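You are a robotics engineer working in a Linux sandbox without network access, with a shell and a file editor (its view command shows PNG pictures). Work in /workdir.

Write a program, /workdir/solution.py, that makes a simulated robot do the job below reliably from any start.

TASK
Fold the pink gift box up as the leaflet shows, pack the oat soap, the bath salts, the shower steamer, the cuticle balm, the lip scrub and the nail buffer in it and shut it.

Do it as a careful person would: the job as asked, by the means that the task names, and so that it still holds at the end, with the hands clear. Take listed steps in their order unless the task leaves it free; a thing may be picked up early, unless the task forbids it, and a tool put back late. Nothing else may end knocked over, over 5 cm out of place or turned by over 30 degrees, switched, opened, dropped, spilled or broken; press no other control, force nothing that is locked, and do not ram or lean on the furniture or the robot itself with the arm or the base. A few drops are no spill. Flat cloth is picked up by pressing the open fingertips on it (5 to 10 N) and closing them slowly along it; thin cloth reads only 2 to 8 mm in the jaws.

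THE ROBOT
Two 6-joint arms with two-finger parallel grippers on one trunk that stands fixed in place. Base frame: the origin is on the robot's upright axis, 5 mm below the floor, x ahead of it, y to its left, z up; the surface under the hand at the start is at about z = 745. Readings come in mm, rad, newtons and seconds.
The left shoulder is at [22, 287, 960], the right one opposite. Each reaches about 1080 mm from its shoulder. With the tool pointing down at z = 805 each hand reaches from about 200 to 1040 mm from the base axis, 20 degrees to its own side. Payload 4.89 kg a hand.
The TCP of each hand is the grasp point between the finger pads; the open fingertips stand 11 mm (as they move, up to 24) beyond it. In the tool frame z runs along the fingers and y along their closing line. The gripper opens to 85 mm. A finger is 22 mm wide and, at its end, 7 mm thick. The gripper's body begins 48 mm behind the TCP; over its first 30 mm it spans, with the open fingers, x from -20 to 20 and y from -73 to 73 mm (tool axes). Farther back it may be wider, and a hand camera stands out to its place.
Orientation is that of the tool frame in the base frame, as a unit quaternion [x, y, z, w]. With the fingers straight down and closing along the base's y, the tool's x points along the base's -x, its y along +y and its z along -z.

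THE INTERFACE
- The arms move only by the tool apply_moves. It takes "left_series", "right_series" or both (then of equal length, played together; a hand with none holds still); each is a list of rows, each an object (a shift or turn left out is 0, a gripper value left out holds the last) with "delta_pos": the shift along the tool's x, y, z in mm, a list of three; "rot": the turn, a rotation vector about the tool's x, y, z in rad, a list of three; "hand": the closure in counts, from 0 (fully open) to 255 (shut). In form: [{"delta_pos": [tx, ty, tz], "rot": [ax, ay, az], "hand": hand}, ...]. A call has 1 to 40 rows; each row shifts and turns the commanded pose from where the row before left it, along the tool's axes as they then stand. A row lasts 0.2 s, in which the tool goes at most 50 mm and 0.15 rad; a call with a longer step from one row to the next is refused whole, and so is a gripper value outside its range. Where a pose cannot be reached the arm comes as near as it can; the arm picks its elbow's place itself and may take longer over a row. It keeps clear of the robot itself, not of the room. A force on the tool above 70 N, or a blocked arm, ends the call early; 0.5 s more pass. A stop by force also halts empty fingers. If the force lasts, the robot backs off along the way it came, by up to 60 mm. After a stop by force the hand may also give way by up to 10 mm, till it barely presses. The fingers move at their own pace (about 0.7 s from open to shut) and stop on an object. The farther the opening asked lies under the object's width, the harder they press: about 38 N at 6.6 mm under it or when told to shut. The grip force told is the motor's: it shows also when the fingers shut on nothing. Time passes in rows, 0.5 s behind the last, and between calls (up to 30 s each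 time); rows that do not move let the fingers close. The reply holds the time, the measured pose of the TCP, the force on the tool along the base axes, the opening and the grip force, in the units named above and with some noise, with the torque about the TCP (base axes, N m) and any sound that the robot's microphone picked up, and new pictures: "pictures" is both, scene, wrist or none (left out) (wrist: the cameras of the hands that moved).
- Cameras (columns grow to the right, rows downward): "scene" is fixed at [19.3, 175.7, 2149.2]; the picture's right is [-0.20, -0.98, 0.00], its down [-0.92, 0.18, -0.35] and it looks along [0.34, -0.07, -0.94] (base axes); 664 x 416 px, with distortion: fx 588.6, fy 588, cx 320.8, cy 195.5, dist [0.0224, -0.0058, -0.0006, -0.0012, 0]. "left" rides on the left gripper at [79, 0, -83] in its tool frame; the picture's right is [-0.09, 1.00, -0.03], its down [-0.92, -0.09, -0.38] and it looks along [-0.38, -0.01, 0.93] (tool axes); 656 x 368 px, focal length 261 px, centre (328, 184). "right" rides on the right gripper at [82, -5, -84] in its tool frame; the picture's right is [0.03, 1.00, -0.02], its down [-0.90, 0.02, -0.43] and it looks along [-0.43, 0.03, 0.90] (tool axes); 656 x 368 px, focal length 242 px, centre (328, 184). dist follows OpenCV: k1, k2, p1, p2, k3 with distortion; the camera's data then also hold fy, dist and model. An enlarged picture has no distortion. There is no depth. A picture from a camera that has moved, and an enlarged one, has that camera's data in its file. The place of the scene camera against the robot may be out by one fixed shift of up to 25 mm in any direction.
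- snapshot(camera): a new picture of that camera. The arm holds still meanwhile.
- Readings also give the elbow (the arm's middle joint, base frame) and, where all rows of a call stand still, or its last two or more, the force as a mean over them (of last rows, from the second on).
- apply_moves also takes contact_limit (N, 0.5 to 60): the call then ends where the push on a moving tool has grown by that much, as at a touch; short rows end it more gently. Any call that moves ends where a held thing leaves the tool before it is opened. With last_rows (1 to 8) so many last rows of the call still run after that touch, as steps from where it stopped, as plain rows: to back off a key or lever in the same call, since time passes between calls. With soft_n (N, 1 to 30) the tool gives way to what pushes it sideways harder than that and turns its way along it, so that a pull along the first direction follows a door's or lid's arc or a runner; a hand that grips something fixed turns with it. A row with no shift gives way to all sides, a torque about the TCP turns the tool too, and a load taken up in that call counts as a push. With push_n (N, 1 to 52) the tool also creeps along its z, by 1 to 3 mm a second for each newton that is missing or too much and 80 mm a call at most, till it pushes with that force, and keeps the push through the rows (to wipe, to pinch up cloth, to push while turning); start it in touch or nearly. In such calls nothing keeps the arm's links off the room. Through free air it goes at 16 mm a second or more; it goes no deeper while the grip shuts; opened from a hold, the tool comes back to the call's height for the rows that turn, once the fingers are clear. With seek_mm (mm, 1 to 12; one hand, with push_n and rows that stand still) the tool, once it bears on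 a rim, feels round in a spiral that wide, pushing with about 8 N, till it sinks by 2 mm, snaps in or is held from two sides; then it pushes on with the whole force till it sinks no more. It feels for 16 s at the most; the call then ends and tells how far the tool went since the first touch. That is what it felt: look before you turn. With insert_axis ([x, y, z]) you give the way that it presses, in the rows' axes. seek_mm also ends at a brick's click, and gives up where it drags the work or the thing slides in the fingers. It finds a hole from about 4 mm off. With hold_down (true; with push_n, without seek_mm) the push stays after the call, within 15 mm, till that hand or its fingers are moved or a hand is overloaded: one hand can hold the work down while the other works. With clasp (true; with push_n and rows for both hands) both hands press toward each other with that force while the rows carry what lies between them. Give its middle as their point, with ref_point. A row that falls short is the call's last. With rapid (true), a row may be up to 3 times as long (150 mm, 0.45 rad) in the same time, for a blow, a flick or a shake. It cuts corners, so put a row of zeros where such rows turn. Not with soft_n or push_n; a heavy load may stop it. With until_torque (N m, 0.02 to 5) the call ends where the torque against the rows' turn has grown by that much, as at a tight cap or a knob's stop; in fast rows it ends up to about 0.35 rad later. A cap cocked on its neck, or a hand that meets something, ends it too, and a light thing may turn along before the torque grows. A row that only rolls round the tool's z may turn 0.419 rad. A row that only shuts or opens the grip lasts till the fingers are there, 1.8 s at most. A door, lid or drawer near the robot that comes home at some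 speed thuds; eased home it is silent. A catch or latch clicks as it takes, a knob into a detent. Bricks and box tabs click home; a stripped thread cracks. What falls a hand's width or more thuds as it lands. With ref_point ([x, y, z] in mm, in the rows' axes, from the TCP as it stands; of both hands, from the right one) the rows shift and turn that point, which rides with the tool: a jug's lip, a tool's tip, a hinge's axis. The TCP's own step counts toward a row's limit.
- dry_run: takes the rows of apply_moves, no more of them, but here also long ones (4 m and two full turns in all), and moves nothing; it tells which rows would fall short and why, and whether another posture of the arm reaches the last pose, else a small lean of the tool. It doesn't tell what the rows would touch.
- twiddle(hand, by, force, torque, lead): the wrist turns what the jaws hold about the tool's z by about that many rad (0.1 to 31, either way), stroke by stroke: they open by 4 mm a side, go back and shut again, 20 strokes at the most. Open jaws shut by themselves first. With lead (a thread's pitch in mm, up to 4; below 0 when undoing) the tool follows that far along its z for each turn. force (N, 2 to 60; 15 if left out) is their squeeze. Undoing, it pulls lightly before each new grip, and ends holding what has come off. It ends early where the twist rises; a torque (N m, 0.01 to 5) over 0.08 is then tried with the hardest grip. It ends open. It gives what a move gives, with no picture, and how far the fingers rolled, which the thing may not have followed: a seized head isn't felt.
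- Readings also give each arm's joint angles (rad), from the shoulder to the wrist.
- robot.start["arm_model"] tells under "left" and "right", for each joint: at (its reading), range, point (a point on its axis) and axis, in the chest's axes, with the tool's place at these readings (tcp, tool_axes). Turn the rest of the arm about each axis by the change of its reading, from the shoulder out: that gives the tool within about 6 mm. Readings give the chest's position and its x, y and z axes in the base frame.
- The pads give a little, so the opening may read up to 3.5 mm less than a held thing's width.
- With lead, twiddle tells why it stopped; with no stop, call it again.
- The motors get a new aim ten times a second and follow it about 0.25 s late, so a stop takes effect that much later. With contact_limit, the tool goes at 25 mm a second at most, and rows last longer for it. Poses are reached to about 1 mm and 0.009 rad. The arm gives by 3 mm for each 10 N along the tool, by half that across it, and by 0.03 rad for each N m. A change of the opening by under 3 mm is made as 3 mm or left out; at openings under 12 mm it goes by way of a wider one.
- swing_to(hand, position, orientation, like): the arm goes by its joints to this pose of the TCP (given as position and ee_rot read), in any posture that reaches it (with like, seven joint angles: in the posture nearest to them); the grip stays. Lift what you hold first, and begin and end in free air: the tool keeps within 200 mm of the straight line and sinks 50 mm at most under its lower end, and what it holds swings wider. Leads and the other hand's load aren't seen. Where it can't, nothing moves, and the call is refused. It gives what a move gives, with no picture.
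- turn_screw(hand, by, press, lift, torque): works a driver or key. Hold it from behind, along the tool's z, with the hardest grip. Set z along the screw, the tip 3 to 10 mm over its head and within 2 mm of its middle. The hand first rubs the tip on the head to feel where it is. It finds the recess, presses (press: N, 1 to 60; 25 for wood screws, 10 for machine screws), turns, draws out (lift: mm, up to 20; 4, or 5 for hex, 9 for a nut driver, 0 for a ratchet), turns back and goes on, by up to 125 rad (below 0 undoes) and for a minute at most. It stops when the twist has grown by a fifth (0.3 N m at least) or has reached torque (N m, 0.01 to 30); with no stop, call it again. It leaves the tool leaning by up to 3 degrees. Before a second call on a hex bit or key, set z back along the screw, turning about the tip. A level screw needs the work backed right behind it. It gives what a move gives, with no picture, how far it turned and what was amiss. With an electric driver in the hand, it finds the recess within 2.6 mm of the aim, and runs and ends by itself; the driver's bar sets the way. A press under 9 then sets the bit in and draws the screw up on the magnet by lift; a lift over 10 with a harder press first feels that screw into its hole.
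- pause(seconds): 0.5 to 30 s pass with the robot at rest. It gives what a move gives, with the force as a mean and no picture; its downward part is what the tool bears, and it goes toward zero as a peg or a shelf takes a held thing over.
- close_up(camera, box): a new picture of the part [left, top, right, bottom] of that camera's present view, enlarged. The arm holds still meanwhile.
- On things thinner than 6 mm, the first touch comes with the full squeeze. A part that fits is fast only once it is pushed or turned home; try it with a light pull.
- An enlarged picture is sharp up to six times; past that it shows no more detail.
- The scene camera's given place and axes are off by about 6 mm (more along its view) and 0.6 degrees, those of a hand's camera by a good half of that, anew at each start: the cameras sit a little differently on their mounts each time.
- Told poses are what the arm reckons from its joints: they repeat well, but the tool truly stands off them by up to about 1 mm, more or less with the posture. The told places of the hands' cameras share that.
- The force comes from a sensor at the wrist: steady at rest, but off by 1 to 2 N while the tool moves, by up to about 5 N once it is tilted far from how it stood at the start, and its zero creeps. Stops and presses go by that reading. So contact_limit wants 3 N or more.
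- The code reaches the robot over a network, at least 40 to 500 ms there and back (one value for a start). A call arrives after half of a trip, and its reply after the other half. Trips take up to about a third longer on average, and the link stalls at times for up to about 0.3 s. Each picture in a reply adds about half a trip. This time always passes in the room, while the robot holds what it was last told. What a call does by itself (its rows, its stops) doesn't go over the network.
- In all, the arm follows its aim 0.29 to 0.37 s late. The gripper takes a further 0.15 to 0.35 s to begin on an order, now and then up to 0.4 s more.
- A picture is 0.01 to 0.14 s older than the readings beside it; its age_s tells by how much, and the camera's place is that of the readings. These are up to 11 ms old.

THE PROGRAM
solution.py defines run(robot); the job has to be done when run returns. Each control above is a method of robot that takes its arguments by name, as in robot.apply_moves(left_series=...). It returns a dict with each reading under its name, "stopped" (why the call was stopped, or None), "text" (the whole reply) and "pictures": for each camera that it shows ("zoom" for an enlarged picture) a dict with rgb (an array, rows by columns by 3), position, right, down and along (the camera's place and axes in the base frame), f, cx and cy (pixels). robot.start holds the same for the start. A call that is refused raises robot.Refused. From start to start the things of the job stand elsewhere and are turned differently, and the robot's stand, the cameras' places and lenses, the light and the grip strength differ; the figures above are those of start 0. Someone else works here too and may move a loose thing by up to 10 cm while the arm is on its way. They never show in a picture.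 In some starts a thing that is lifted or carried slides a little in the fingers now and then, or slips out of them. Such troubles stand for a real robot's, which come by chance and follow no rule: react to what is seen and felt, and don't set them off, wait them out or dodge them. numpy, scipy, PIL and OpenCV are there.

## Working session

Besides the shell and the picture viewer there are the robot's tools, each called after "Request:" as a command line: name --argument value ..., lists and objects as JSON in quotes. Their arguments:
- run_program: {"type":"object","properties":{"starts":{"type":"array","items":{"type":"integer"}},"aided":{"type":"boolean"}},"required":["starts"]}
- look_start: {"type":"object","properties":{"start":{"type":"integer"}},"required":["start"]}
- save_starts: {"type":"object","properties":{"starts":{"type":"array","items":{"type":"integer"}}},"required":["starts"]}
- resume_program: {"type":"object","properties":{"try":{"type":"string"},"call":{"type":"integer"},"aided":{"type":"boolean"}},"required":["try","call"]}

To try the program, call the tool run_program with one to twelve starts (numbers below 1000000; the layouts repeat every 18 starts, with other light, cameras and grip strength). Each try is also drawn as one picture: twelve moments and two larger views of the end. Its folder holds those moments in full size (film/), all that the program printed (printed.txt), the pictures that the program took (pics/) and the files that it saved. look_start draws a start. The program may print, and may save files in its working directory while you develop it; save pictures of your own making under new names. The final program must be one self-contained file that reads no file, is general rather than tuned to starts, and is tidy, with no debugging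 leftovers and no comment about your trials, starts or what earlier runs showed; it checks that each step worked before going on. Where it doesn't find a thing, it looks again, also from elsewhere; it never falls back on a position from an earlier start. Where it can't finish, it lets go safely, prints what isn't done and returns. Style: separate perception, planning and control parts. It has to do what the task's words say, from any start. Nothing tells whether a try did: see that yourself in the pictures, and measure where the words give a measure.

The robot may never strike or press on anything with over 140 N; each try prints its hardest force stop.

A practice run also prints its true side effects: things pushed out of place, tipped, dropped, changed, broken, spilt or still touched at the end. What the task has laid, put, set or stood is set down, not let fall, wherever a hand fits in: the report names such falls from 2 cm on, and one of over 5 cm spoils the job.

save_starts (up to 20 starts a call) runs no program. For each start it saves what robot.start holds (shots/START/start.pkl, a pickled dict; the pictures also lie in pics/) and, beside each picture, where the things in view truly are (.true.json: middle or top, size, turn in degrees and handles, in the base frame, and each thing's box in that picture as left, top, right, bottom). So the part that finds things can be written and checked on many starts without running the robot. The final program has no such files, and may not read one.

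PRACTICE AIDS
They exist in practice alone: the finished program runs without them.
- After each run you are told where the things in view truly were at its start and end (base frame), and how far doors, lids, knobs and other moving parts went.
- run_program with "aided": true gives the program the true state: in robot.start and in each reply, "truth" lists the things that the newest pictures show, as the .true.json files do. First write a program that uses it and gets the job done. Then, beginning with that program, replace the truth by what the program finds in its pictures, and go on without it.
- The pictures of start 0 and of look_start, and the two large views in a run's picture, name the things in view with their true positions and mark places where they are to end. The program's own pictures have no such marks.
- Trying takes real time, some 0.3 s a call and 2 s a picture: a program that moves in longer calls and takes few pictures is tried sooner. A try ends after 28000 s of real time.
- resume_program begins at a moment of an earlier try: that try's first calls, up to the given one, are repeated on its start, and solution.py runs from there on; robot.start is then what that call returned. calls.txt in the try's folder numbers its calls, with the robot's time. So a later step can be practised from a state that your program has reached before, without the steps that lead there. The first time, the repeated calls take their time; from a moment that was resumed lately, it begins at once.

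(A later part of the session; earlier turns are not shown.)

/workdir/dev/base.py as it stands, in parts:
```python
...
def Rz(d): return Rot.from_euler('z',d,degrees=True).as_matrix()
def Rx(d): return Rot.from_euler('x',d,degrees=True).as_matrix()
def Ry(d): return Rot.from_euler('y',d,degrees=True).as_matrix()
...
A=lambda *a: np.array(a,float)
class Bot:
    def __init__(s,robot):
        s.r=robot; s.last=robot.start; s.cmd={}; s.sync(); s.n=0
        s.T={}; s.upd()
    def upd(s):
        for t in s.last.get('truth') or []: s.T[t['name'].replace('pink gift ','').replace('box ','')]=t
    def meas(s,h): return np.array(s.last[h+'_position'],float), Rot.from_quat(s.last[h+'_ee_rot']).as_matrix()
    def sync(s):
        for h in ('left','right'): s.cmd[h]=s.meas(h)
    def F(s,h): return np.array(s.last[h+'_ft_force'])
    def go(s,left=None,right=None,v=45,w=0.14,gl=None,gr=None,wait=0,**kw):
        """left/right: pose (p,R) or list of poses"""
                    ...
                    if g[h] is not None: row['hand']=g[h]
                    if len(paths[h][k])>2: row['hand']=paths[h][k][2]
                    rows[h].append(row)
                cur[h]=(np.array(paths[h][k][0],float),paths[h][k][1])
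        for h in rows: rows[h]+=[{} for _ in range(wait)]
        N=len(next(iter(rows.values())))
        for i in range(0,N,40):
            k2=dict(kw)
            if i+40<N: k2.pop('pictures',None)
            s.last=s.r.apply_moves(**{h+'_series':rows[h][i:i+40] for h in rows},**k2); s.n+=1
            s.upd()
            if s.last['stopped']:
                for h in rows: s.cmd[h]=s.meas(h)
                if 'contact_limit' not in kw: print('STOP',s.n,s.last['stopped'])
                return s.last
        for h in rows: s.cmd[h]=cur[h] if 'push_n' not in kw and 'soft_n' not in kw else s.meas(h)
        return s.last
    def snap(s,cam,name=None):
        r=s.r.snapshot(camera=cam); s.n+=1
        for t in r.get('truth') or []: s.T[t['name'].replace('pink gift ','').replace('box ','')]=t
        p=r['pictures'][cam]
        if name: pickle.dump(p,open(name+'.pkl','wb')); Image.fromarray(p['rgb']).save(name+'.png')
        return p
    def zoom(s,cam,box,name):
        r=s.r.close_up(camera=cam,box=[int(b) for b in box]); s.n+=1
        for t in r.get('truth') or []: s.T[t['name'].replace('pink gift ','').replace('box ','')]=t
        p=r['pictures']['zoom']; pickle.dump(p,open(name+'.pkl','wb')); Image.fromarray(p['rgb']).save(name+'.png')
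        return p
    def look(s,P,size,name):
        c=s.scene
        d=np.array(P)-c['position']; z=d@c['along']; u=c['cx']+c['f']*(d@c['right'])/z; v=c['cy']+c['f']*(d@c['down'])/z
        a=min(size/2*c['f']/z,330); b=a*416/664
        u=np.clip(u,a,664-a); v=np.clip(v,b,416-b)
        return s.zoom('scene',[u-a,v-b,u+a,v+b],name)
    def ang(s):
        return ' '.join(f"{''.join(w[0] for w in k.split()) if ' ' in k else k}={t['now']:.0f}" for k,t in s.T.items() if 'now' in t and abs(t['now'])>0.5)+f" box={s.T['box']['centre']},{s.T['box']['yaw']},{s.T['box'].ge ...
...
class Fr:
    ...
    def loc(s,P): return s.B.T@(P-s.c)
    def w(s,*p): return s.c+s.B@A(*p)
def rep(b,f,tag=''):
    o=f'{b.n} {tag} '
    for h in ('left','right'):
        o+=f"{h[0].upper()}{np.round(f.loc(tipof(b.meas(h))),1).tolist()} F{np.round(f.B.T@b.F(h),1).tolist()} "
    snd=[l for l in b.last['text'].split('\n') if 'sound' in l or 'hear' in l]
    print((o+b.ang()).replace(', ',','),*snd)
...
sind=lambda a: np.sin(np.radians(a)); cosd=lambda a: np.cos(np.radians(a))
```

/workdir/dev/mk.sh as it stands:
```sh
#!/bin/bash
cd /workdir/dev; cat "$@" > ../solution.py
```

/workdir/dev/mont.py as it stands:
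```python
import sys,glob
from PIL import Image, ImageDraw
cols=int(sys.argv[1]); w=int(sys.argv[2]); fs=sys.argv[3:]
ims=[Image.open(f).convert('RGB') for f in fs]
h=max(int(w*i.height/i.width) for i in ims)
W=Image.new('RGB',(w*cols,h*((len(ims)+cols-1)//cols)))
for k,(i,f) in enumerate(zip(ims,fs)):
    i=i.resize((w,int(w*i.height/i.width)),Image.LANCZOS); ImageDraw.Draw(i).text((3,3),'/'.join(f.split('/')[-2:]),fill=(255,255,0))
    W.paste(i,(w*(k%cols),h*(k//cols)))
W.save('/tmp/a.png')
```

```bash
cd /workdir; cat > /tmp/r.py <<'E'
exec(open('/workdir/dev/base.py').read())
import json
def truth(i):
    d={}
    for c in ('scene','left','right'):
        for t in json.load(open(f'/workdir/shots/{i}/pics/000_{c}.true.json'))['things']: d[t['name']]=t
    return d
for i in (0,18,1,19,13,31,49,7,25,43,1013,5,50007,3):
    d=truth(i); s=pickle.load(open(f'shots/{i}/start.pkl','rb')); print(i,i%18,d['pink gift box']['centre'],d['pink gift box']['size'],d['pink gift box']['yaw'],d['oat soap']['centre'],d['oat soap']['size'],s['left_position'],s['pictures']['scene']['position'])
tiles=[]
for i in range(18):
    s=pickle.load(open(f'shots/{i}/start.pkl','rb')); d=truth(i); c=A(*d['pink gift box']['centre'])
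    S=.35
    ys=c[1]+np.arange(520,-620,-1/S); xs=c[0]+np.arange(480,-320,-1/S)
    Y,X=np.meshgrid(ys,xs); P=np.stack([X,Y,0*X+c[2]],-1)
    p=s['pictures']['scene']; q=(P-p['position'])@np.array([p['right'],p['down'],p['along']]).T
    K=np.array([[p['f'],0,p['cx']],[0,p.get('fy',p['f']),p['cy']],[0,0,1]])
    print(i,[(s['pictures'][k].get('model'),s['pictures'][k]['f'],s['pictures'][k]['rgb'].shape[:2]) for k in s['pictures']],np.round(s['left_position']),np.round(s['right_position']))
    uv=cv2.projectPoints(q.reshape(-1,3),np.zeros(3),np.zeros(3),K,np.array(p.get('dist',np.zeros(5)),float))[0].reshape(*X.shape,2).astype('f')
    im=cv2.remap(p['rgb'],uv[...,0],uv[...,1],cv2.INTER_LINEAR)
    for yb,col in ((420,(255,255,0)),(-420,(0,255,255))):
        cv2.circle(im,(int((ys[0]-yb)*S),int((xs[0]-60)*S)),int(900*S),col,1)
    cv2.putText(im,str(i),(5,20),0,.7,(255,255,255),2); tiles.append(im)
tiles+=[0*im]*2
Image.fromarray(np.vstack([np.hstack(tiles[k*5:k*5+5]) for k in range(4)])).save('/tmp/a.png')
E
python3 /tmp/r.py
```

```text
0 0 [510.0, 239.0, 746.0] [192.0, 179.0, 2.0] -16.0 [367.0, -134.0, 761.0] [37.0, 52.0, 21.0] [542.4, 141.3, 989.8] [  19.3  175.7 2149.2]
18 0 [510.0, 239.0, 746.0] [192.0, 179.0, 2.0] -16.0 [367.0, -134.0, 761.0] [37.0, 52.0, 21.0] [601.9, 112.1, 1005.3] [ 166.5  497.5 2180.1]
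1 1 [692.0, 199.0, 736.0] [192.0, 179.0, 2.0] -7.0 [623.0, -135.0, 751.0] [36.0, 51.0, 20.0] [604.0, 230.9, 972.7] [ 193.5 -589.4 1113.8]
19 1 [692.0, 199.0, 736.0] [192.0, 179.0, 2.0] -7.0 [623.0, -135.0, 751.0] [36.0, 51.0, 20.0] [615.0, 193.8, 1013.2] [ 196.  -574.4 1225.6]
13 13 [840.0, 261.0, 736.0] [192.0, 179.0, 2.0] -8.0 [685.0, -210.0, 753.0] [38.0, 54.0, 23.0] [696.7, 294.4, 994.1] [-107.8 -611.9 1342.8]
31 13 [840.0, 261.0, 736.0] [192.0, 179.0, 2.0] -8.0 [685.0, -210.0, 753.0] [38.0, 54.0, 23.0] [712.2, 268.1, 1003.8] [ 584.4  291.5 1792.3]
49 13 [840.0, 261.0, 736.0] [192.0, 179.0, 2.0] -8.0 [685.0, -210.0, 753.0] [38.0, 54.0, 23.0] [686.4, 341.3, 1019.0] [ 316.4 -631.8 1042.4]
7 7 [331.0, 104.0, 738.0] [192.0, 179.0, 2.0] 5.0 [389.0, -135.0, 755.0] [36.0, 51.0, 23.0] [558.9, 42.0, 1053.1] [  30.    -1.6 1740.7]
25 7 [331.0, 104.0, 738.0] [192.0, 179.0, 2.0] 5.0 [389.0, -135.0, 755.0] [36.0, 51.0, 23.0] [560.0, -12.1, 1029.7] [ -21.6 -558.2 1440.4]
43 7 [331.0, 104.0, 738.0] [192.0, 179.0, 2.0] 5.0 [389.0, -135.0, 755.0] [36.0, 51.0, 23.0] [559.6, 30.4, 1045.6] [ -11.3   -8.6 1457.1]
1013 5 [597.0, 249.0, 742.0] [192.0, 179.0, 2.0] 3.0 [717.0, -76.0, 758.0] [40.0, 56.0, 22.0] [532.8, 173.1, 1056.0] [ 176.5 -643.4 1048.4]
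5 5 [597.0, 249.0, 742.0] [192.0, 179.0, 2.0] 3.0 [717.0, -75.0, 758.0] [40.0, 56.0, 22.0] [544.3, 132.5, 1032.7] [ -35.2  723.1 1254.1]
50007 3 [603.0, 241.0, 743.0] [192.0, 179.0, 2.0] 18.0 [463.0, -218.0, 759.0] [39.0, 56.0, 22.0] [522.8, 200.9, 1065.3] [ 330.9 -777.4 1169.2]
3 3 [603.0, 241.0, 743.0] [192.0, 179.0, 2.0] 18.0 [463.0, -218.0, 759.0] [39.0, 56.0, 22.0] [570.1, 187.4, 985.0] [ 154.5 -670.6 1113.7]
0 [('radial', 588.6, (416, 664)), (None, 241.7, (368, 656)), (None, 260.7, (368, 656))] [542. 141. 990.] [ 580. -403. 1038.]
1 [('radial', 560.1, (416, 664)), (None, 231.2, (368, 656)), (None, 253.9, (368, 656))] [604. 231. 973.] [ 617. -278. 1009.]
2 [('radial', 571.3, (416, 664)), (None, 228.3, (368, 656)), (None, 236.1, (368, 656))] [ 534.  170. 1076.] [ 589. -332. 1035.]
3 [('radial', 582.8, (416, 664)), (None, 235.8, (368, 656)), (None, 230.5, (368, 656))] [570. 187. 985.] [ 536. -270. 1079.]
4 [('radial', 539.0, (416, 664)), (None, 283.4, (368, 656)), (None, 269.4, (368, 656))] [ 551.  100. 1000.] [ 581. -350. 1012.]
5 [('radial', 476.6, (416, 664)), (None, 278.4, (368, 656)), (None, 245.3, (368, 656))] [ 544.  132. 1033.] [ 646. -371. 1068.]
6 [('radial', 565.7, (416, 664)), (None, 236.2, (368, 656)), (None, 254.4, (368, 656))] [ 557.   68. 1028.] [ 572. -528. 1001.]
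7 [('radial', 498.9, (416, 664)), (None, 254.5, (368, 656)), (None, 262.5, (368, 656))] [ 559.   42. 1053.] [ 653. -282.  964.]
8 [('radial', 314.4, (416, 664)), (None, 270.5, (368, 656)), (None, 239.9, (368, 656))] [ 533.  175. 1051.] [ 584. -237. 1071.]
9 [('radial', 565.7, (416, 664)), (None, 288.3, (368, 656)), (None, 247.6, (368, 656))] [ 518.  213. 1002.] [ 625. -236.  981.]
10 [('radial', 571.3, (416, 664)), (None, 264.0, (368, 656)), (None, 281.9, (368, 656))] [ 590.  207. 1049.] [ 548. -261. 1047.]
11 [('radial', 517.0, (416, 664)), (None, 239.2, (368, 656)), (None, 273.4, (368, 656))] [ 688.  370. 1065.] [553. -91. 990.]
12 [('radial', 554.5, (416, 664)), (None, 279.6, (368, 656)), (None, 276.4, (368, 656))] [530. 183. 981.] [ 654. -281. 1027.]
13 [('radial', 560.1, (416, 664)), (None, 287.6, (368, 656)), (None, 289.4, (368, 656))] [697. 294. 994.] [ 565. -206.  994.]
14 [('radial', 560.1, (416, 664)), (None, 265.2, (368, 656)), (None, 267.5, (368, 656))] [ 527.  190. 1023.] [ 493. -268. 1072.]
15 [('radial', 554.5, (416, 664)), (None, 234.6, (368, 656)), (None, 266.9, (368, 656))] [660. 195. 999.] [ 572. -361. 1043.]
16 [('radial', 577.0, (416, 664)), (None, 238.0, (368, 656)), (None, 267.2, (368, 656))] [ 540.  151. 1000.] [ 663. -312. 1066.]
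17 [('radial', 550.2, (416, 664)), (None, 246.3, (368, 656)), (None, 277.6, (368, 656))] [ 546.  127. 1036.] [ 690. -359. 1070.]
```

View /tmp/a.png

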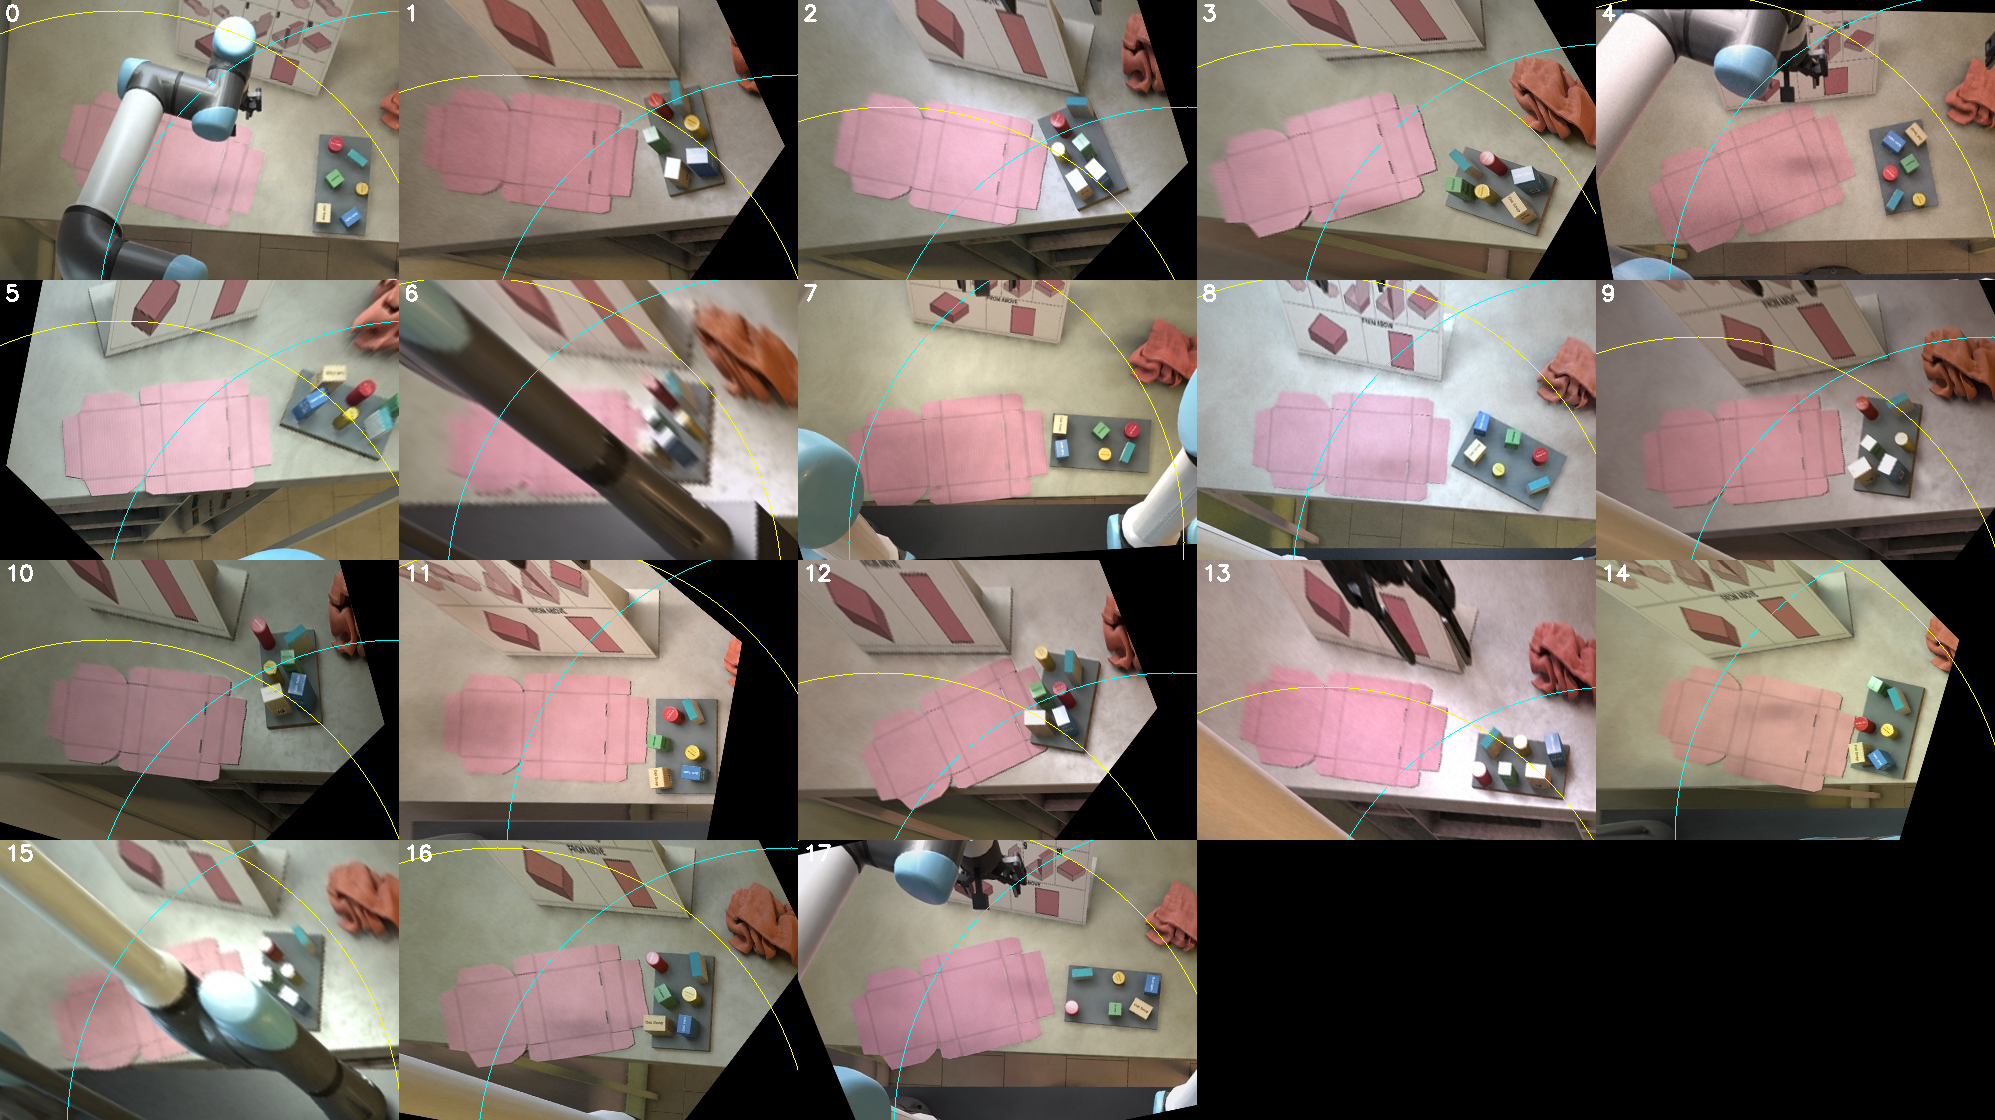

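```bash
cd /workdir
cat > dev/e2.py <<'E'
def run(robot):
    b=Bot(robot); b.scene=robot.start['pictures']['scene']
    c=A(*b.T['box']['centre']); c[2]-=1; f=Fr(c,b.T['box']['yaw'])
    RH=Rx(35)@Rz(-90)
    off=(0,-42.5,11)
    b.go(right=[f((0,-60,120),RH),f((0,-60,15),RH)],left=[f((-153,40,120),Rz(-90),off),f((-153,40,10),Rz(-90),off)],gr=255,pictures='scene')
    b.go(right=f((0,-60,-1),RH),v=4,wait=2); rep(b,f)
    def pr(tag,off):
        p,R=b.meas('left')
        print(b.n,tag,np.round(f.loc(p+R@A(*off))[[0,2]],1),np.round((f.B.T@b.F('left'))[[0,2]],1),np.round((f.B.T@b.F('right'))[[0,2]],1),b.ang())
        return f.loc(p+R@A(*off))
    for t,dz in ((-1.5,0),(-1.5,-1)):
        R=Ry(t)@Rz(-90)
        b.go(left=[f((-153,40,6),R,off),f((-152,40,3),R,off)])
        b.go(left=f((-152,40,-4),R,off),v=1,contact_limit=3); z=pr('down',off)[2]+dz
        b.go(left=[f((-152,40,z),R,off),f((-143,40,z),R,off)],v=.6,contact_limit=3.5-3*dz); x0=pr('edge '+str(b.last['stopped'])[:7],off)[0]
        for x in x0+np.arange(1,6):
            b.go(left=f((x,40,z),R,off),wait=2)
            if pr(f'x{x:.1f}',off)[2]>z-dz+1.2: break
    b.look(f.w(0,0,60),600,'c'); b.snap('right','r'); b.snap('left','l')
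E
dev/mk.sh base.py e2.py
```

```text
(no output)
```

Request:
run_program --starts '[9]' --aided true

```text
start 9: the program ran to its end; ended at 33 s after 21 calls; force stops 0; side effects: gift box is still touched; picture: runs/011_start9/film.png
truly, at the start (base frame, mm): pink gift box middle [640.0, 192.0, 736.0], turned 6.0 degrees; oat soap middle [556.0, -88.0, 752.0], turned 32.0 degrees; pink gift box inside top [639.0, 193.0, 737.0], turned 6.0 degrees; bath salts middle [559.0, -170.0, 754.0], turned 64.0 degrees; shower steamer middle [621.0, -116.0, 753.0], turned -39.0 degrees; cuticle balm middle [635.0, -201.0, 751.0], turned 93.0 degrees; lip scrub middle [730.0, -97.0, 753.0], turned -72.0 degrees; nail buffer middle [740.0, -189.0, 752.0], turned 29.0 degrees; gift board middle [639.0, -139.0, 738.0], turned -98.0 degrees; pink gift box left side middle [518.0, 179.0, 736.0], turned to 0.0 degrees (shut 90.0, open 0.0); pink gift box left back ear middle [507.0, 294.0, 736.0], turned to 0.0 degrees (shut 90.0, open 0.0); pink gift box back wall middle [628.0, 307.0, 736.0], turned to -0.0 degrees (shut 90.0, open 0.0); pink gift box left front ear middle [530.0, 64.0, 736.0], turned to -0.0 degrees (shut 90.0, open 0.0); pink gift box front wall middle [651.0, 77.0, 736.0], turned to -0.0 degrees (shut 90.0, open 0.0); pink gift box left lid wing middle [503.0, 411.0, 736.0], turned to 0.0 degrees (shut 90.0, open 0.0); pink gift box wall top middle [654.0, 48.0, 736.0], turned to -0.0 degrees (shut 90.0, open 0.0)
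truly, at the end (base frame, mm): pink gift box middle [644.0, 192.0, 736.0], turned 6.0 degrees; oat soap middle [556.0, -88.0, 752.0], turned 32.0 degrees; pink gift box inside top [644.0, 193.0, 737.0], turned 6.0 degrees; bath salts middle [559.0, -170.0, 754.0], turned 64.0 degrees; shower steamer middle [621.0, -116.0, 753.0], turned -39.0 degrees; cuticle balm middle [635.0, -201.0, 751.0], turned 93.0 degrees; lip scrub middle [730.0, -97.0, 753.0], turned -72.0 degrees; nail buffer middle [740.0, -189.0, 752.0], turned 29.0 degrees; pink gift box left side middle [523.0, 180.0, 736.0], turned to 0.0 degrees (shut 90.0, open 0.0); pink gift box front wall middle [655.0, 77.0, 736.0], turned to 0.0 degrees (shut 90.0, open 0.0); pink gift box wall top middle [658.0, 49.0, 736.0], turned to -0.0 degrees (shut 90.0, open 0.0); pink gift box left back ear middle [512.0, 294.0, 736.0], turned to 0.0 degrees (shut 90.0, open 0.0); pink gift box inner wall middle [661.0, 21.0, 736.0], turned to -0.0 degrees (shut 90.0, open 0.0); pink gift box left front ear middle [534.0, 64.0, 736.0], turned to 0.0 degrees (shut 90.0, open 0.0); pink gift box back wall middle [633.0, 307.0, 736.0], turned to -0.0 degrees (shut 90.0, open 0.0); pink gift box right front ear middle [777.0, 88.0, 736.0], turned to 0.0 degrees (shut 90.0, open 0.0)
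truly, parts that move: pink gift box left side turns from 90 (shut) to 0 (open) degrees: 0 at the start, 0 to 0 on the way, 0 at the end; pink gift box left back ear turns from 90 (shut) to 0 (open) degrees: 0 at the start, 0 to 0 on the way, 0 at the end; pink gift box back wall turns from 90 (shut) to 0 (open) degrees: -0 at the start, -0 to -0 on the way, -0 at the end; pink gift box left front ear turns from 90 (shut) to 0 (open) degrees: -0 at the start, -0 to -0 on the way, 0 at the end; pink gift box front wall turns from 90 (shut) to 0 (open) degrees: -0 at the start, -0 to -0 on the way, 0 at the end; pink gift box left lid wing turns from 90 (shut) to 0 (open) degrees: 0 at the start, 0 to 0 on the way, 0 at the end; pink gift box wall top turns from 90 (shut) to 0 (open) degrees: -0 at the start, -0 to -0 on the way, -0 at the end; pink gift box inner wall turns from 90 (shut) to 0 (open) degrees: -0 at the start, -0 to -0 on the way, -0 at the end
2  L[-111.2,40.7,-2.9] F[0.4,-0.1,0.7] R[-0.4,-60.1,8.2] F[-4.2,-0.9,19.2]  box=[640.0,192.0,736.0],6.0,0
4 down [-152.   -0.] [-0.2  0.2] [0.9 3.9]  box=[640.0, 192.0, 736.0],6.0,0
5 edge stopped [-146.5    1.4] [0.  1.8] [1.4 1.9]  box=[641.0, 192.0, 736.0],6.0,0
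6 x-145.5 [-146.2    0.8] [-3.6  6. ] [1.4 1.2]  box=[641.0, 192.0, 736.0],6.0,0
7 x-144.5 [-145.9    0.8] [-4.4  6.7] [1.5 1.2]  box=[641.0, 192.0, 736.0],6.0,0
8 x-143.5 [-145.4    0.8] [-4.4  7.1] [1.1 1.4]  box=[641.0, 192.0, 736.0],6.0,0
9 x-142.5 [-143.9    0.7] [-4.5  7.2] [1.2 1.3]  box=[643.0, 192.0, 736.0],6.0,0
10 x-141.5 [-142.4    0.6] [-4.3  7.1] [1.6 1.3]  box=[644.0, 192.0, 736.0],6.0,0
12 down [-152.     0.3] [-0.1  0.3] [0.7 1.7]  box=[644.0, 192.0, 736.0],6.0,0
13 edge stopped [-149.6    0.2] [-0.4  1.8] [1.  1.5]  box=[644.0, 192.0, 736.0],6.0,0
14 x-148.6 [-149.4   -0.2] [-1.5  6.4] [0.8 1.1]  box=[644.0, 192.0, 736.0],6.0,0
15 x-147.6 [-148.5    0.3] [-1.8  4.2] [0.8 1.1]  box=[644.0, 192.0, 736.0],6.0,0
16 x-146.6 [-147.7    0.2] [-1.9  4.7] [0.7 1.1]  box=[644.0, 192.0, 736.0],6.0,0
17 x-145.6 [-146.1    0.2] [-2.3  3.8] [1.  1.2]  box=[644.0, 192.0, 736.0],6.0,0
18 x-144.6 [-145.3    0.1] [-2.3  4. ] [0.9 1.5]  box=[644.0, 192.0, 736.0],6.0,0
```

```bash
cd /workdir; R=$(ls -d runs/* | tail -1); python3 dev/mont.py 3 600 $R/c.png $R/r.png $R/l.png
```

```text
(no output)
```

View /tmp/a.png

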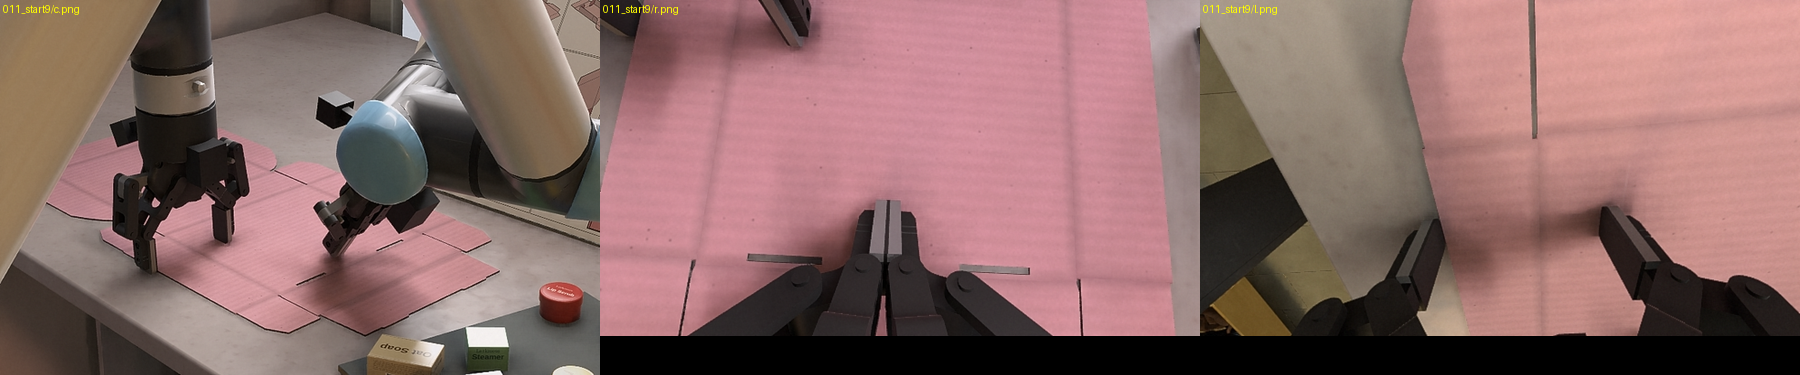

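```bash
cd /workdir
python3 - <<'E'
s=open('/workdir/dev/base.py').read()
s=s.replace("for h in rows: s.cmd[h]=s.meas(h)\n                if","s.sync()\n                if")
open('/workdir/dev/base.py','w').write(s)
E
cat > dev/e2.py <<'E'
def run(robot):
    b=Bot(robot); b.scene=robot.start['pictures']['scene']
    c=A(*b.T['box']['centre']); c[2]-=1; f=Fr(c,b.T['box']['yaw'])
    RH=Rx(35)@Rz(-90)
    off=(0,-42.5,11)
    b.go(right=[f((0,-50,120),RH),f((0,-50,15),RH)],left=[f((-153,40,120),Rz(-90),off),f((-153,40,10),Rz(-90),off)],gr=255,pictures='scene')
    b.go(right=f((0,-50,-5),RH),v=4,wait=2); rep(b,f)
    def pr(off):
        p,R=b.meas('left'); q=f.loc(p+R@A(*off)); F=f.B.T@b.F('left')
        print(f"({q[0]:.1f},{q[2]:.1f}|{F[0]:.1f},{F[2]:.1f})",end=' ')
        return q
    for name,R,off,g in (('inner',Ry(-2)@Rz(-90),(0,-42.5,11),0),('side',Rz(0),(-11,0,24),255),('side8',Ry(8),(-11,0,24),255),('outer15',Ry(15)@Rz(-90),(0,7,24),255)):
        print('\n',name,b.ang())
        b.go(left=[f((-153,50,25),R,off),f((-152,50,25),R,off)],gl=g); z=-1
        b.go(left=[f((-150,50,4),R,off),f((-150,50,z),R,off)],v=8,wait=1); z0=pr(off)[2]
        for x in np.arange(-148,-139,1):
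            b.go(left=f((x,50,z),R,off),wait=1)
            if pr(off)[2]>z0+.8: break
            if name=='inner' and x==-146: b.zoom('left',[220,200,330,262],'l')
    print(b.ang())
E
dev/mk.sh base.py e2.py
```

```text
(no output)
```

Request:
run_program --starts '[9]' --aided true

```text
start 9: the program ran to its end; ended at 61 s after 42 calls; force stops 0; side effects: gift box is still touched; gift box left side is still touched; picture: runs/012_start9/film.png
truly, at the start (base frame, mm): pink gift box middle [640.0, 192.0, 736.0], turned 6.0 degrees; oat soap middle [556.0, -88.0, 752.0], turned 32.0 degrees; pink gift box inside top [639.0, 193.0, 737.0], turned 6.0 degrees; bath salts middle [559.0, -170.0, 754.0], turned 64.0 degrees; shower steamer middle [621.0, -116.0, 753.0], turned -39.0 degrees; cuticle balm middle [635.0, -201.0, 751.0], turned 93.0 degrees; lip scrub middle [730.0, -97.0, 753.0], turned -72.0 degrees; nail buffer middle [740.0, -189.0, 752.0], turned 29.0 degrees; gift board middle [639.0, -139.0, 738.0], turned -98.0 degrees; pink gift box left side middle [518.0, 179.0, 736.0], turned to 0.0 degrees (shut 90.0, open 0.0); pink gift box left back ear middle [507.0, 294.0, 736.0], turned to 0.0 degrees (shut 90.0, open 0.0); pink gift box back wall middle [628.0, 307.0, 736.0], turned to -0.0 degrees (shut 90.0, open 0.0); pink gift box left front ear middle [530.0, 64.0, 736.0], turned to -0.0 degrees (shut 90.0, open 0.0); pink gift box front wall middle [651.0, 77.0, 736.0], turned to -0.0 degrees (shut 90.0, open 0.0); pink gift box left lid wing middle [503.0, 411.0, 736.0], turned to 0.0 degrees (shut 90.0, open 0.0); pink gift box wall top middle [654.0, 48.0, 736.0], turned to -0.0 degrees (shut 90.0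, open 0.0)
truly, at the end (base frame, mm): pink gift box middle [643.0, 192.0, 736.0], turned 5.0 degrees; oat soap middle [556.0, -88.0, 752.0], turned 32.0 degrees; pink gift box inside top [643.0, 193.0, 737.0], turned 5.0 degrees; bath salts middle [559.0, -170.0, 754.0], turned 64.0 degrees; shower steamer middle [621.0, -116.0, 753.0], turned -39.0 degrees; cuticle balm middle [635.0, -201.0, 751.0], turned 93.0 degrees; lip scrub middle [730.0, -97.0, 753.0], turned -72.0 degrees; nail buffer middle [740.0, -189.0, 752.0], turned 29.0 degrees; pink gift box front wall middle [653.0, 76.0, 736.0], turned to 0.0 degrees (shut 90.0, open 0.0); pink gift box left side middle [521.0, 181.0, 737.0], turned to 0.8 degrees (shut 90.0, open 0.0); pink gift box left back ear middle [512.0, 295.0, 737.0], turned to 0.6 degrees (shut 90.0, open 0.0); pink gift box wall top middle [656.0, 48.0, 736.0], turned to -0.0 degrees (shut 90.0, open 0.0); pink gift box inner wall middle [658.0, 20.0, 736.0], turned to -0.0 degrees (shut 90.0, open 0.0); pink gift box right front ear middle [775.0, 87.0, 736.0], turned to 0.0 degrees (shut 90.0, open 0.0); pink gift box left front ear middle [532.0, 65.0, 737.0], turned to 0.1 degrees (shut 90.0, open 0.0); pink gift box right side middle [765.0, 203.0, 736.0], turned to 0.0 degrees (shut 90.0, open 0.0)
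truly, parts that move: pink gift box left side turns from 90 (shut) to 0 (open) degrees: 0 at the start, 0 to 1.2 on the way, 0.8 at the end; pink gift box left back ear turns from 90 (shut) to 0 (open) degrees: 0 at the start, 0 to 0.6 on the way, 0.6 at the end; pink gift box back wall turns from 90 (shut) to 0 (open) degrees: -0 at the start, -0 to -0 on the way, 0 at the end; pink gift box left front ear turns from 90 (shut) to 0 (open) degrees: -0 at the start, -0 to 0.1 on the way, 0.1 at the end; pink gift box front wall turns from 90 (shut) to 0 (open) degrees: -0 at the start, -0 to -0 on the way, 0 at the end; pink gift box left lid wing turns from 90 (shut) to 0 (open) degrees: 0 at the start, 0 to 0 on the way, 0 at the end; pink gift box wall top turns from 90 (shut) to 0 (open) degrees: -0 at the start, -0 to -0 on the way, -0 at the end; pink gift box inner wall turns from 90 (shut) to 0 (open) degrees: -0 at the start, -0 to -0 on the way, -0 at the end
2  L[-111.0,40.1,-2.7] F[0.2,0.2,0.4] R[-0.1,-49.3,8.1] F[-6.9,-2.1,27.2]  box=[640.0,192.0,736.0],6.0,0

 inner  box=[640.0, 192.0, 736.0],6.0,0
(-150.6,0.1|0.6,3.2) (-148.7,0.3|-1.4,2.7) (-147.8,0.2|-2.0,2.5) (-147.3,0.4|-2.9,3.2) (-146.9,1.4|-3.2,5.6) 
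 side  box=[640.0, 192.0, 736.0],6.0,0
(-150.6,0.0|-0.1,2.3) (-148.3,0.1|-1.4,2.8) (-147.8,0.3|-1.0,2.3) (-147.5,0.3|-3.0,2.5) (-147.4,0.3|-5.4,3.1) (-146.6,-0.0|-8.7,3.9) (-146.4,0.0|-10.0,5.2) (-145.8,0.0|-10.3,5.5) (-145.4,0.1|-11.9,5.4) (-145.3,0.1|-13.0,6.0) 
 side8 lbe=1 box=[642.0, 192.0, 736.0],5.0,0
(-150.2,0.1|0.8,2.4) (-148.5,0.0|-1.0,2.3) (-147.3,0.0|-1.2,2.5) (-146.6,0.0|-1.3,2.2) (-145.7,0.2|-1.6,2.3) (-145.3,0.2|-3.5,3.2) (-145.3,0.2|-7.2,4.1) (-145.2,0.2|-7.0,3.9) (-145.2,0.1|-11.0,5.2) (-145.0,0.1|-12.9,5.6) 
 outer15 ls=1 lbe=1 box=[643.0, 192.0, 736.0],5.0,0
(-150.1,-0.7|-0.0,0.5) (-148.0,-0.6|-2.1,2.3) (-148.0,-0.6|-1.8,2.2) (-146.0,-0.8|-2.1,2.0) (-145.3,-0.5|-2.4,2.7) (-144.5,-0.8|-3.0,3.2) (-144.3,-0.8|-4.7,3.6) (-144.1,-0.8|-6.4,4.5) (-143.9,-0.8|-7.0,1.9) (-143.6,-0.8|-9.4,2.7) ls=1 lbe=1 box=[643.0, 192.0, 736.0],5.0,0
```

```bash
cd /workdir
cat > dev/e2.py <<'E'
def run(robot):
    b=Bot(robot); b.scene=robot.start['pictures']['scene']
    c=A(*b.T['box']['centre']); c[2]-=1; f=Fr(c,5.8)
    RH=Rx(35)@Rz(-90)
    b.go(right=[f((0,-50,120),RH),f((0,-50,15),RH)],left=[f((0,190,260),Rz(0))]*2,gr=255,gl=255,pictures='both')
    b.go(right=f((0,-50,-6),RH),v=8); rep(b,f)
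    def stroke(name,hinge,yaw,r,tilt,depth,flip,face='side',v=6,amax=60):
        f=Fr(A(*b.T['box']['centre'])-A(0,0,1),5.8)
        Q=Rz(yaw)
        if face=='side': R=Q@Ry(tilt)@Rz(180*flip); off=(11 if flip else -11,0,24); z=-1
        else: R=Q@Ry(tilt)@Rz(-90+180*flip); off=(0,-7 if flip else 7,24); z=-1.8
        P=lambda x,z: f(A(*hinge,0)+Q@A(x,0,z),R,off)
        b.go(left=[P(-r-4,70),P(-r-4,6)])
        rr=r-depth
        b.go(left=[P(-r-4,z),P(-r-4,z),P(-r,z),P(-rr,z),P(-rr,z)]+[P(-rr*cosd(a),rr*sind(a)) for a in np.arange(v,amax+1,v)],v=20)
        print(name,tilt,depth,face,np.round(Q.T@f.B.T@b.F('left'),1),b.ang())
        b.go(left=[P(-r-10,rr*sind(amax)),P(-r-10,70)]); print('   ',b.ang())
    stroke('ls',(-95.7,50),0,52.3,0,2,0)
    stroke('rs',(95.7,50),180,52.3,10,2,1)
    b.go(left=[f((0,230,100),Rz(0))]*4,right=[f((0,-50,20),RH),f((0,70,20),RH),f((0,70,8),RH),f((0,70,-6),RH)])
    stroke('lw',(-92.4,210),0,44.8,15,2,0,'outer')
    stroke('rw',(92.4,210),180,44.8,28,2,1,'outer')
    stroke('tuck',(0,313.5),-90,44.5,20,2,0)
    print(b.T.keys())
E
dev/mk.sh base.py e2.py
```

```text
(no output)
```

Request:
run_program --starts '[9]' --aided true

```text
start 9: the program ran to its end; ended at 50 s after 18 calls; force stops 0; side effects: gift box is still touched; picture: runs/013_start9/film.png
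truly, at the start (base frame, mm): pink gift box middle [640.0, 192.0, 736.0], turned 6.0 degrees; oat soap middle [556.0, -88.0, 752.0], turned 32.0 degrees; pink gift box inside top [639.0, 193.0, 737.0], turned 6.0 degrees; bath salts middle [559.0, -170.0, 754.0], turned 64.0 degrees; shower steamer middle [621.0, -116.0, 753.0], turned -39.0 degrees; cuticle balm middle [635.0, -201.0, 751.0], turned 93.0 degrees; lip scrub middle [730.0, -97.0, 753.0], turned -72.0 degrees; nail buffer middle [740.0, -189.0, 752.0], turned 29.0 degrees; gift board middle [639.0, -139.0, 738.0], turned -98.0 degrees; pink gift box left side middle [518.0, 179.0, 736.0], turned to 0.0 degrees (shut 90.0, open 0.0); pink gift box left back ear middle [507.0, 294.0, 736.0], turned to 0.0 degrees (shut 90.0, open 0.0); pink gift box back wall middle [628.0, 307.0, 736.0], turned to -0.0 degrees (shut 90.0, open 0.0); pink gift box left front ear middle [530.0, 64.0, 736.0], turned to -0.0 degrees (shut 90.0, open 0.0); pink gift box front wall middle [651.0, 77.0, 736.0], turned to -0.0 degrees (shut 90.0, open 0.0); pink gift box left lid wing middle [503.0, 411.0, 736.0], turned to 0.0 degrees (shut 90.0, open 0.0); pink gift box wall top middle [654.0, 48.0, 736.0], turned to -0.0 degrees (shut 90.0, open 0.0)
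truly, at the end (base frame, mm): pink gift box middle [642.0, 193.0, 736.0], turned 6.0 degrees; oat soap middle [556.0, -88.0, 752.0], turned 32.0 degrees; pink gift box inside top [641.0, 194.0, 737.0], turned 6.0 degrees; bath salts middle [559.0, -170.0, 754.0], turned 64.0 degrees; shower steamer middle [621.0, -116.0, 753.0], turned -39.0 degrees; cuticle balm middle [635.0, -201.0, 751.0], turned 93.0 degrees; lip scrub middle [730.0, -97.0, 753.0], turned -72.0 degrees; nail buffer middle [740.0, -189.0, 752.0], turned 29.0 degrees; pink gift box back wall middle [630.0, 308.0, 736.0], turned to 0.0 degrees (shut 90.0, open 0.0); pink gift box lid flap middle [609.0, 525.0, 746.0], turned to 26.4 degrees (shut 90.0, open 0.0); pink gift box left side middle [520.0, 181.0, 736.0], turned to 0.1 degrees (shut 90.0, open 0.0); pink gift box left back ear middle [509.0, 296.0, 736.0], turned to 0.0 degrees (shut 90.0, open 0.0); pink gift box right side middle [763.0, 205.0, 738.0], turned to 2.6 degrees (shut 90.0, open 0.0); pink gift box right back ear middle [751.0, 320.0, 738.0], turned to 0.0 degrees (shut 90.0, open 0.0); pink gift box lid middle [619.0, 420.0, 736.0], turned to -0.0 degrees (shut 90.0, open 0.0); pink gift box front wall middle [653.0, 78.0, 736.0], turned to 0.0 degrees (shut 90.0, open 0.0)
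truly, parts that move: pink gift box left side turns from 90 (shut) to 0 (open) degrees: 0 at the start, 0 to 0.1 on the way, 0.1 at the end; pink gift box left back ear turns from 90 (shut) to 0 (open) degrees: 0 at the start, 0 to 0 on the way, 0 at the end; pink gift box back wall turns from 90 (shut) to 0 (open) degrees: -0 at the start, -0 to -0 on the way, 0 at the end; pink gift box left front ear turns from 90 (shut) to 0 (open) degrees: -0 at the start, -0 to -0 on the way, 0 at the end; pink gift box front wall turns from 90 (shut) to 0 (open) degrees: -0 at the start, -0 to -0 on the way, 0 at the end; pink gift box left lid wing turns from 90 (shut) to 0 (open) degrees: 0 at the start, 0 to 0 on the way, -0 at the end; pink gift box wall top turns from 90 (shut) to 0 (open) degrees: -0 at the start, -0 to -0 on the way, -0 at the end; pink gift box inner wall turns from 90 (shut) to 0 (open) degrees: -0 at the start, -0 to -0 on the way, -0 at the end
2  L[-0.4,190.0,260.7] F[-0.0,-0.1,0.3] R[0.0,-50.3,8.1] F[-5.7,-2.5,29.2]  box=[640.0,192.0,736.0],6.0,0
ls 0 2 side [-1.  -0.7  0.1]  box=[640.0, 192.0, 736.0],6.0,0
     box=[640.0, 192.0, 736.0],6.0,0
rs 10 2 side [-0.6 -0.4  0.3] rs=3 box=[640.0, 192.0, 736.0],6.0,0
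    rs=3 box=[640.0, 192.0, 736.0],6.0,0
lw 15 2 outer [-0.8 -0.9 -0.4] rs=3 box=[641.0, 193.0, 736.0],6.0,0
    rs=3 box=[641.0, 193.0, 736.0],6.0,0
rw 28 2 outer [-1.5 -0.2  2. ] rs=3 rlw=9 box=[641.0, 193.0, 736.0],6.0,0
    rs=3 rlw=9 box=[641.0, 193.0, 736.0],6.0,0
tuck 20 2 side [-4.6  0.4  5.7] rs=3 lf=59 rlw=9 box=[642.0, 193.0, 736.0],6.0,0
    rs=3 lf=26 rlw=9 box=[642.0, 193.0, 736.0],6.0,0
dict_keys(['box', 'oat soap', 'inside', 'bath salts', 'shower steamer', 'cuticle balm', 'lip scrub', 'nail buffer', 'gift board', 'left side', 'left back ear', 'back wall', 'left front ear', 'front wall', 'left lid wing', 'wall top', 'inner wall', 'right front ear', 'right side', 'right back ear', 'lid', 'lid flap', 'right lid wing'])
```

```bash
cd /workdir; python3 - <<'E'
s=open('dev/e2.py').read()
s=s.replace("""b.go(left=[P(-r-4,z),P(-r-4,z),P(-r,z),P(-rr,z),P(-rr,z)]+[P(""","""b.go(left=[P(-r-4,z),P(-r-4,z),P(-r,z),P(-rr,z)],v=20); p,Rm=b.meas('left')
        print(' push',np.round(Q.T@(f.loc(p+Rm@A(*off))-A(*hinge,0)),1),np.round(Q.T@f.B.T@b.F('left'),1))
        b.go(left=[P(""")
s=s.replace("52.3,0,2,0)","52.3,3,4,0,amax=48)").replace("52.3,10,2,1)","52.3,25,2,1,amax=48)").replace("44.8,15,2,0,'outer')","44.8,25,4,0,amax=48)").replace("44.8,28,2,1,'outer')","44.8,12,3.5,1,amax=48)").replace("44.5,20,2,0)","44.5,20,.5,0,amax=48)")
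s=s.replace("    print(b.T.keys())\n","")
open('dev/e2.py','w').write(s)
E
dev/mk.sh base.py e2.py
```

```text
(no output)
```

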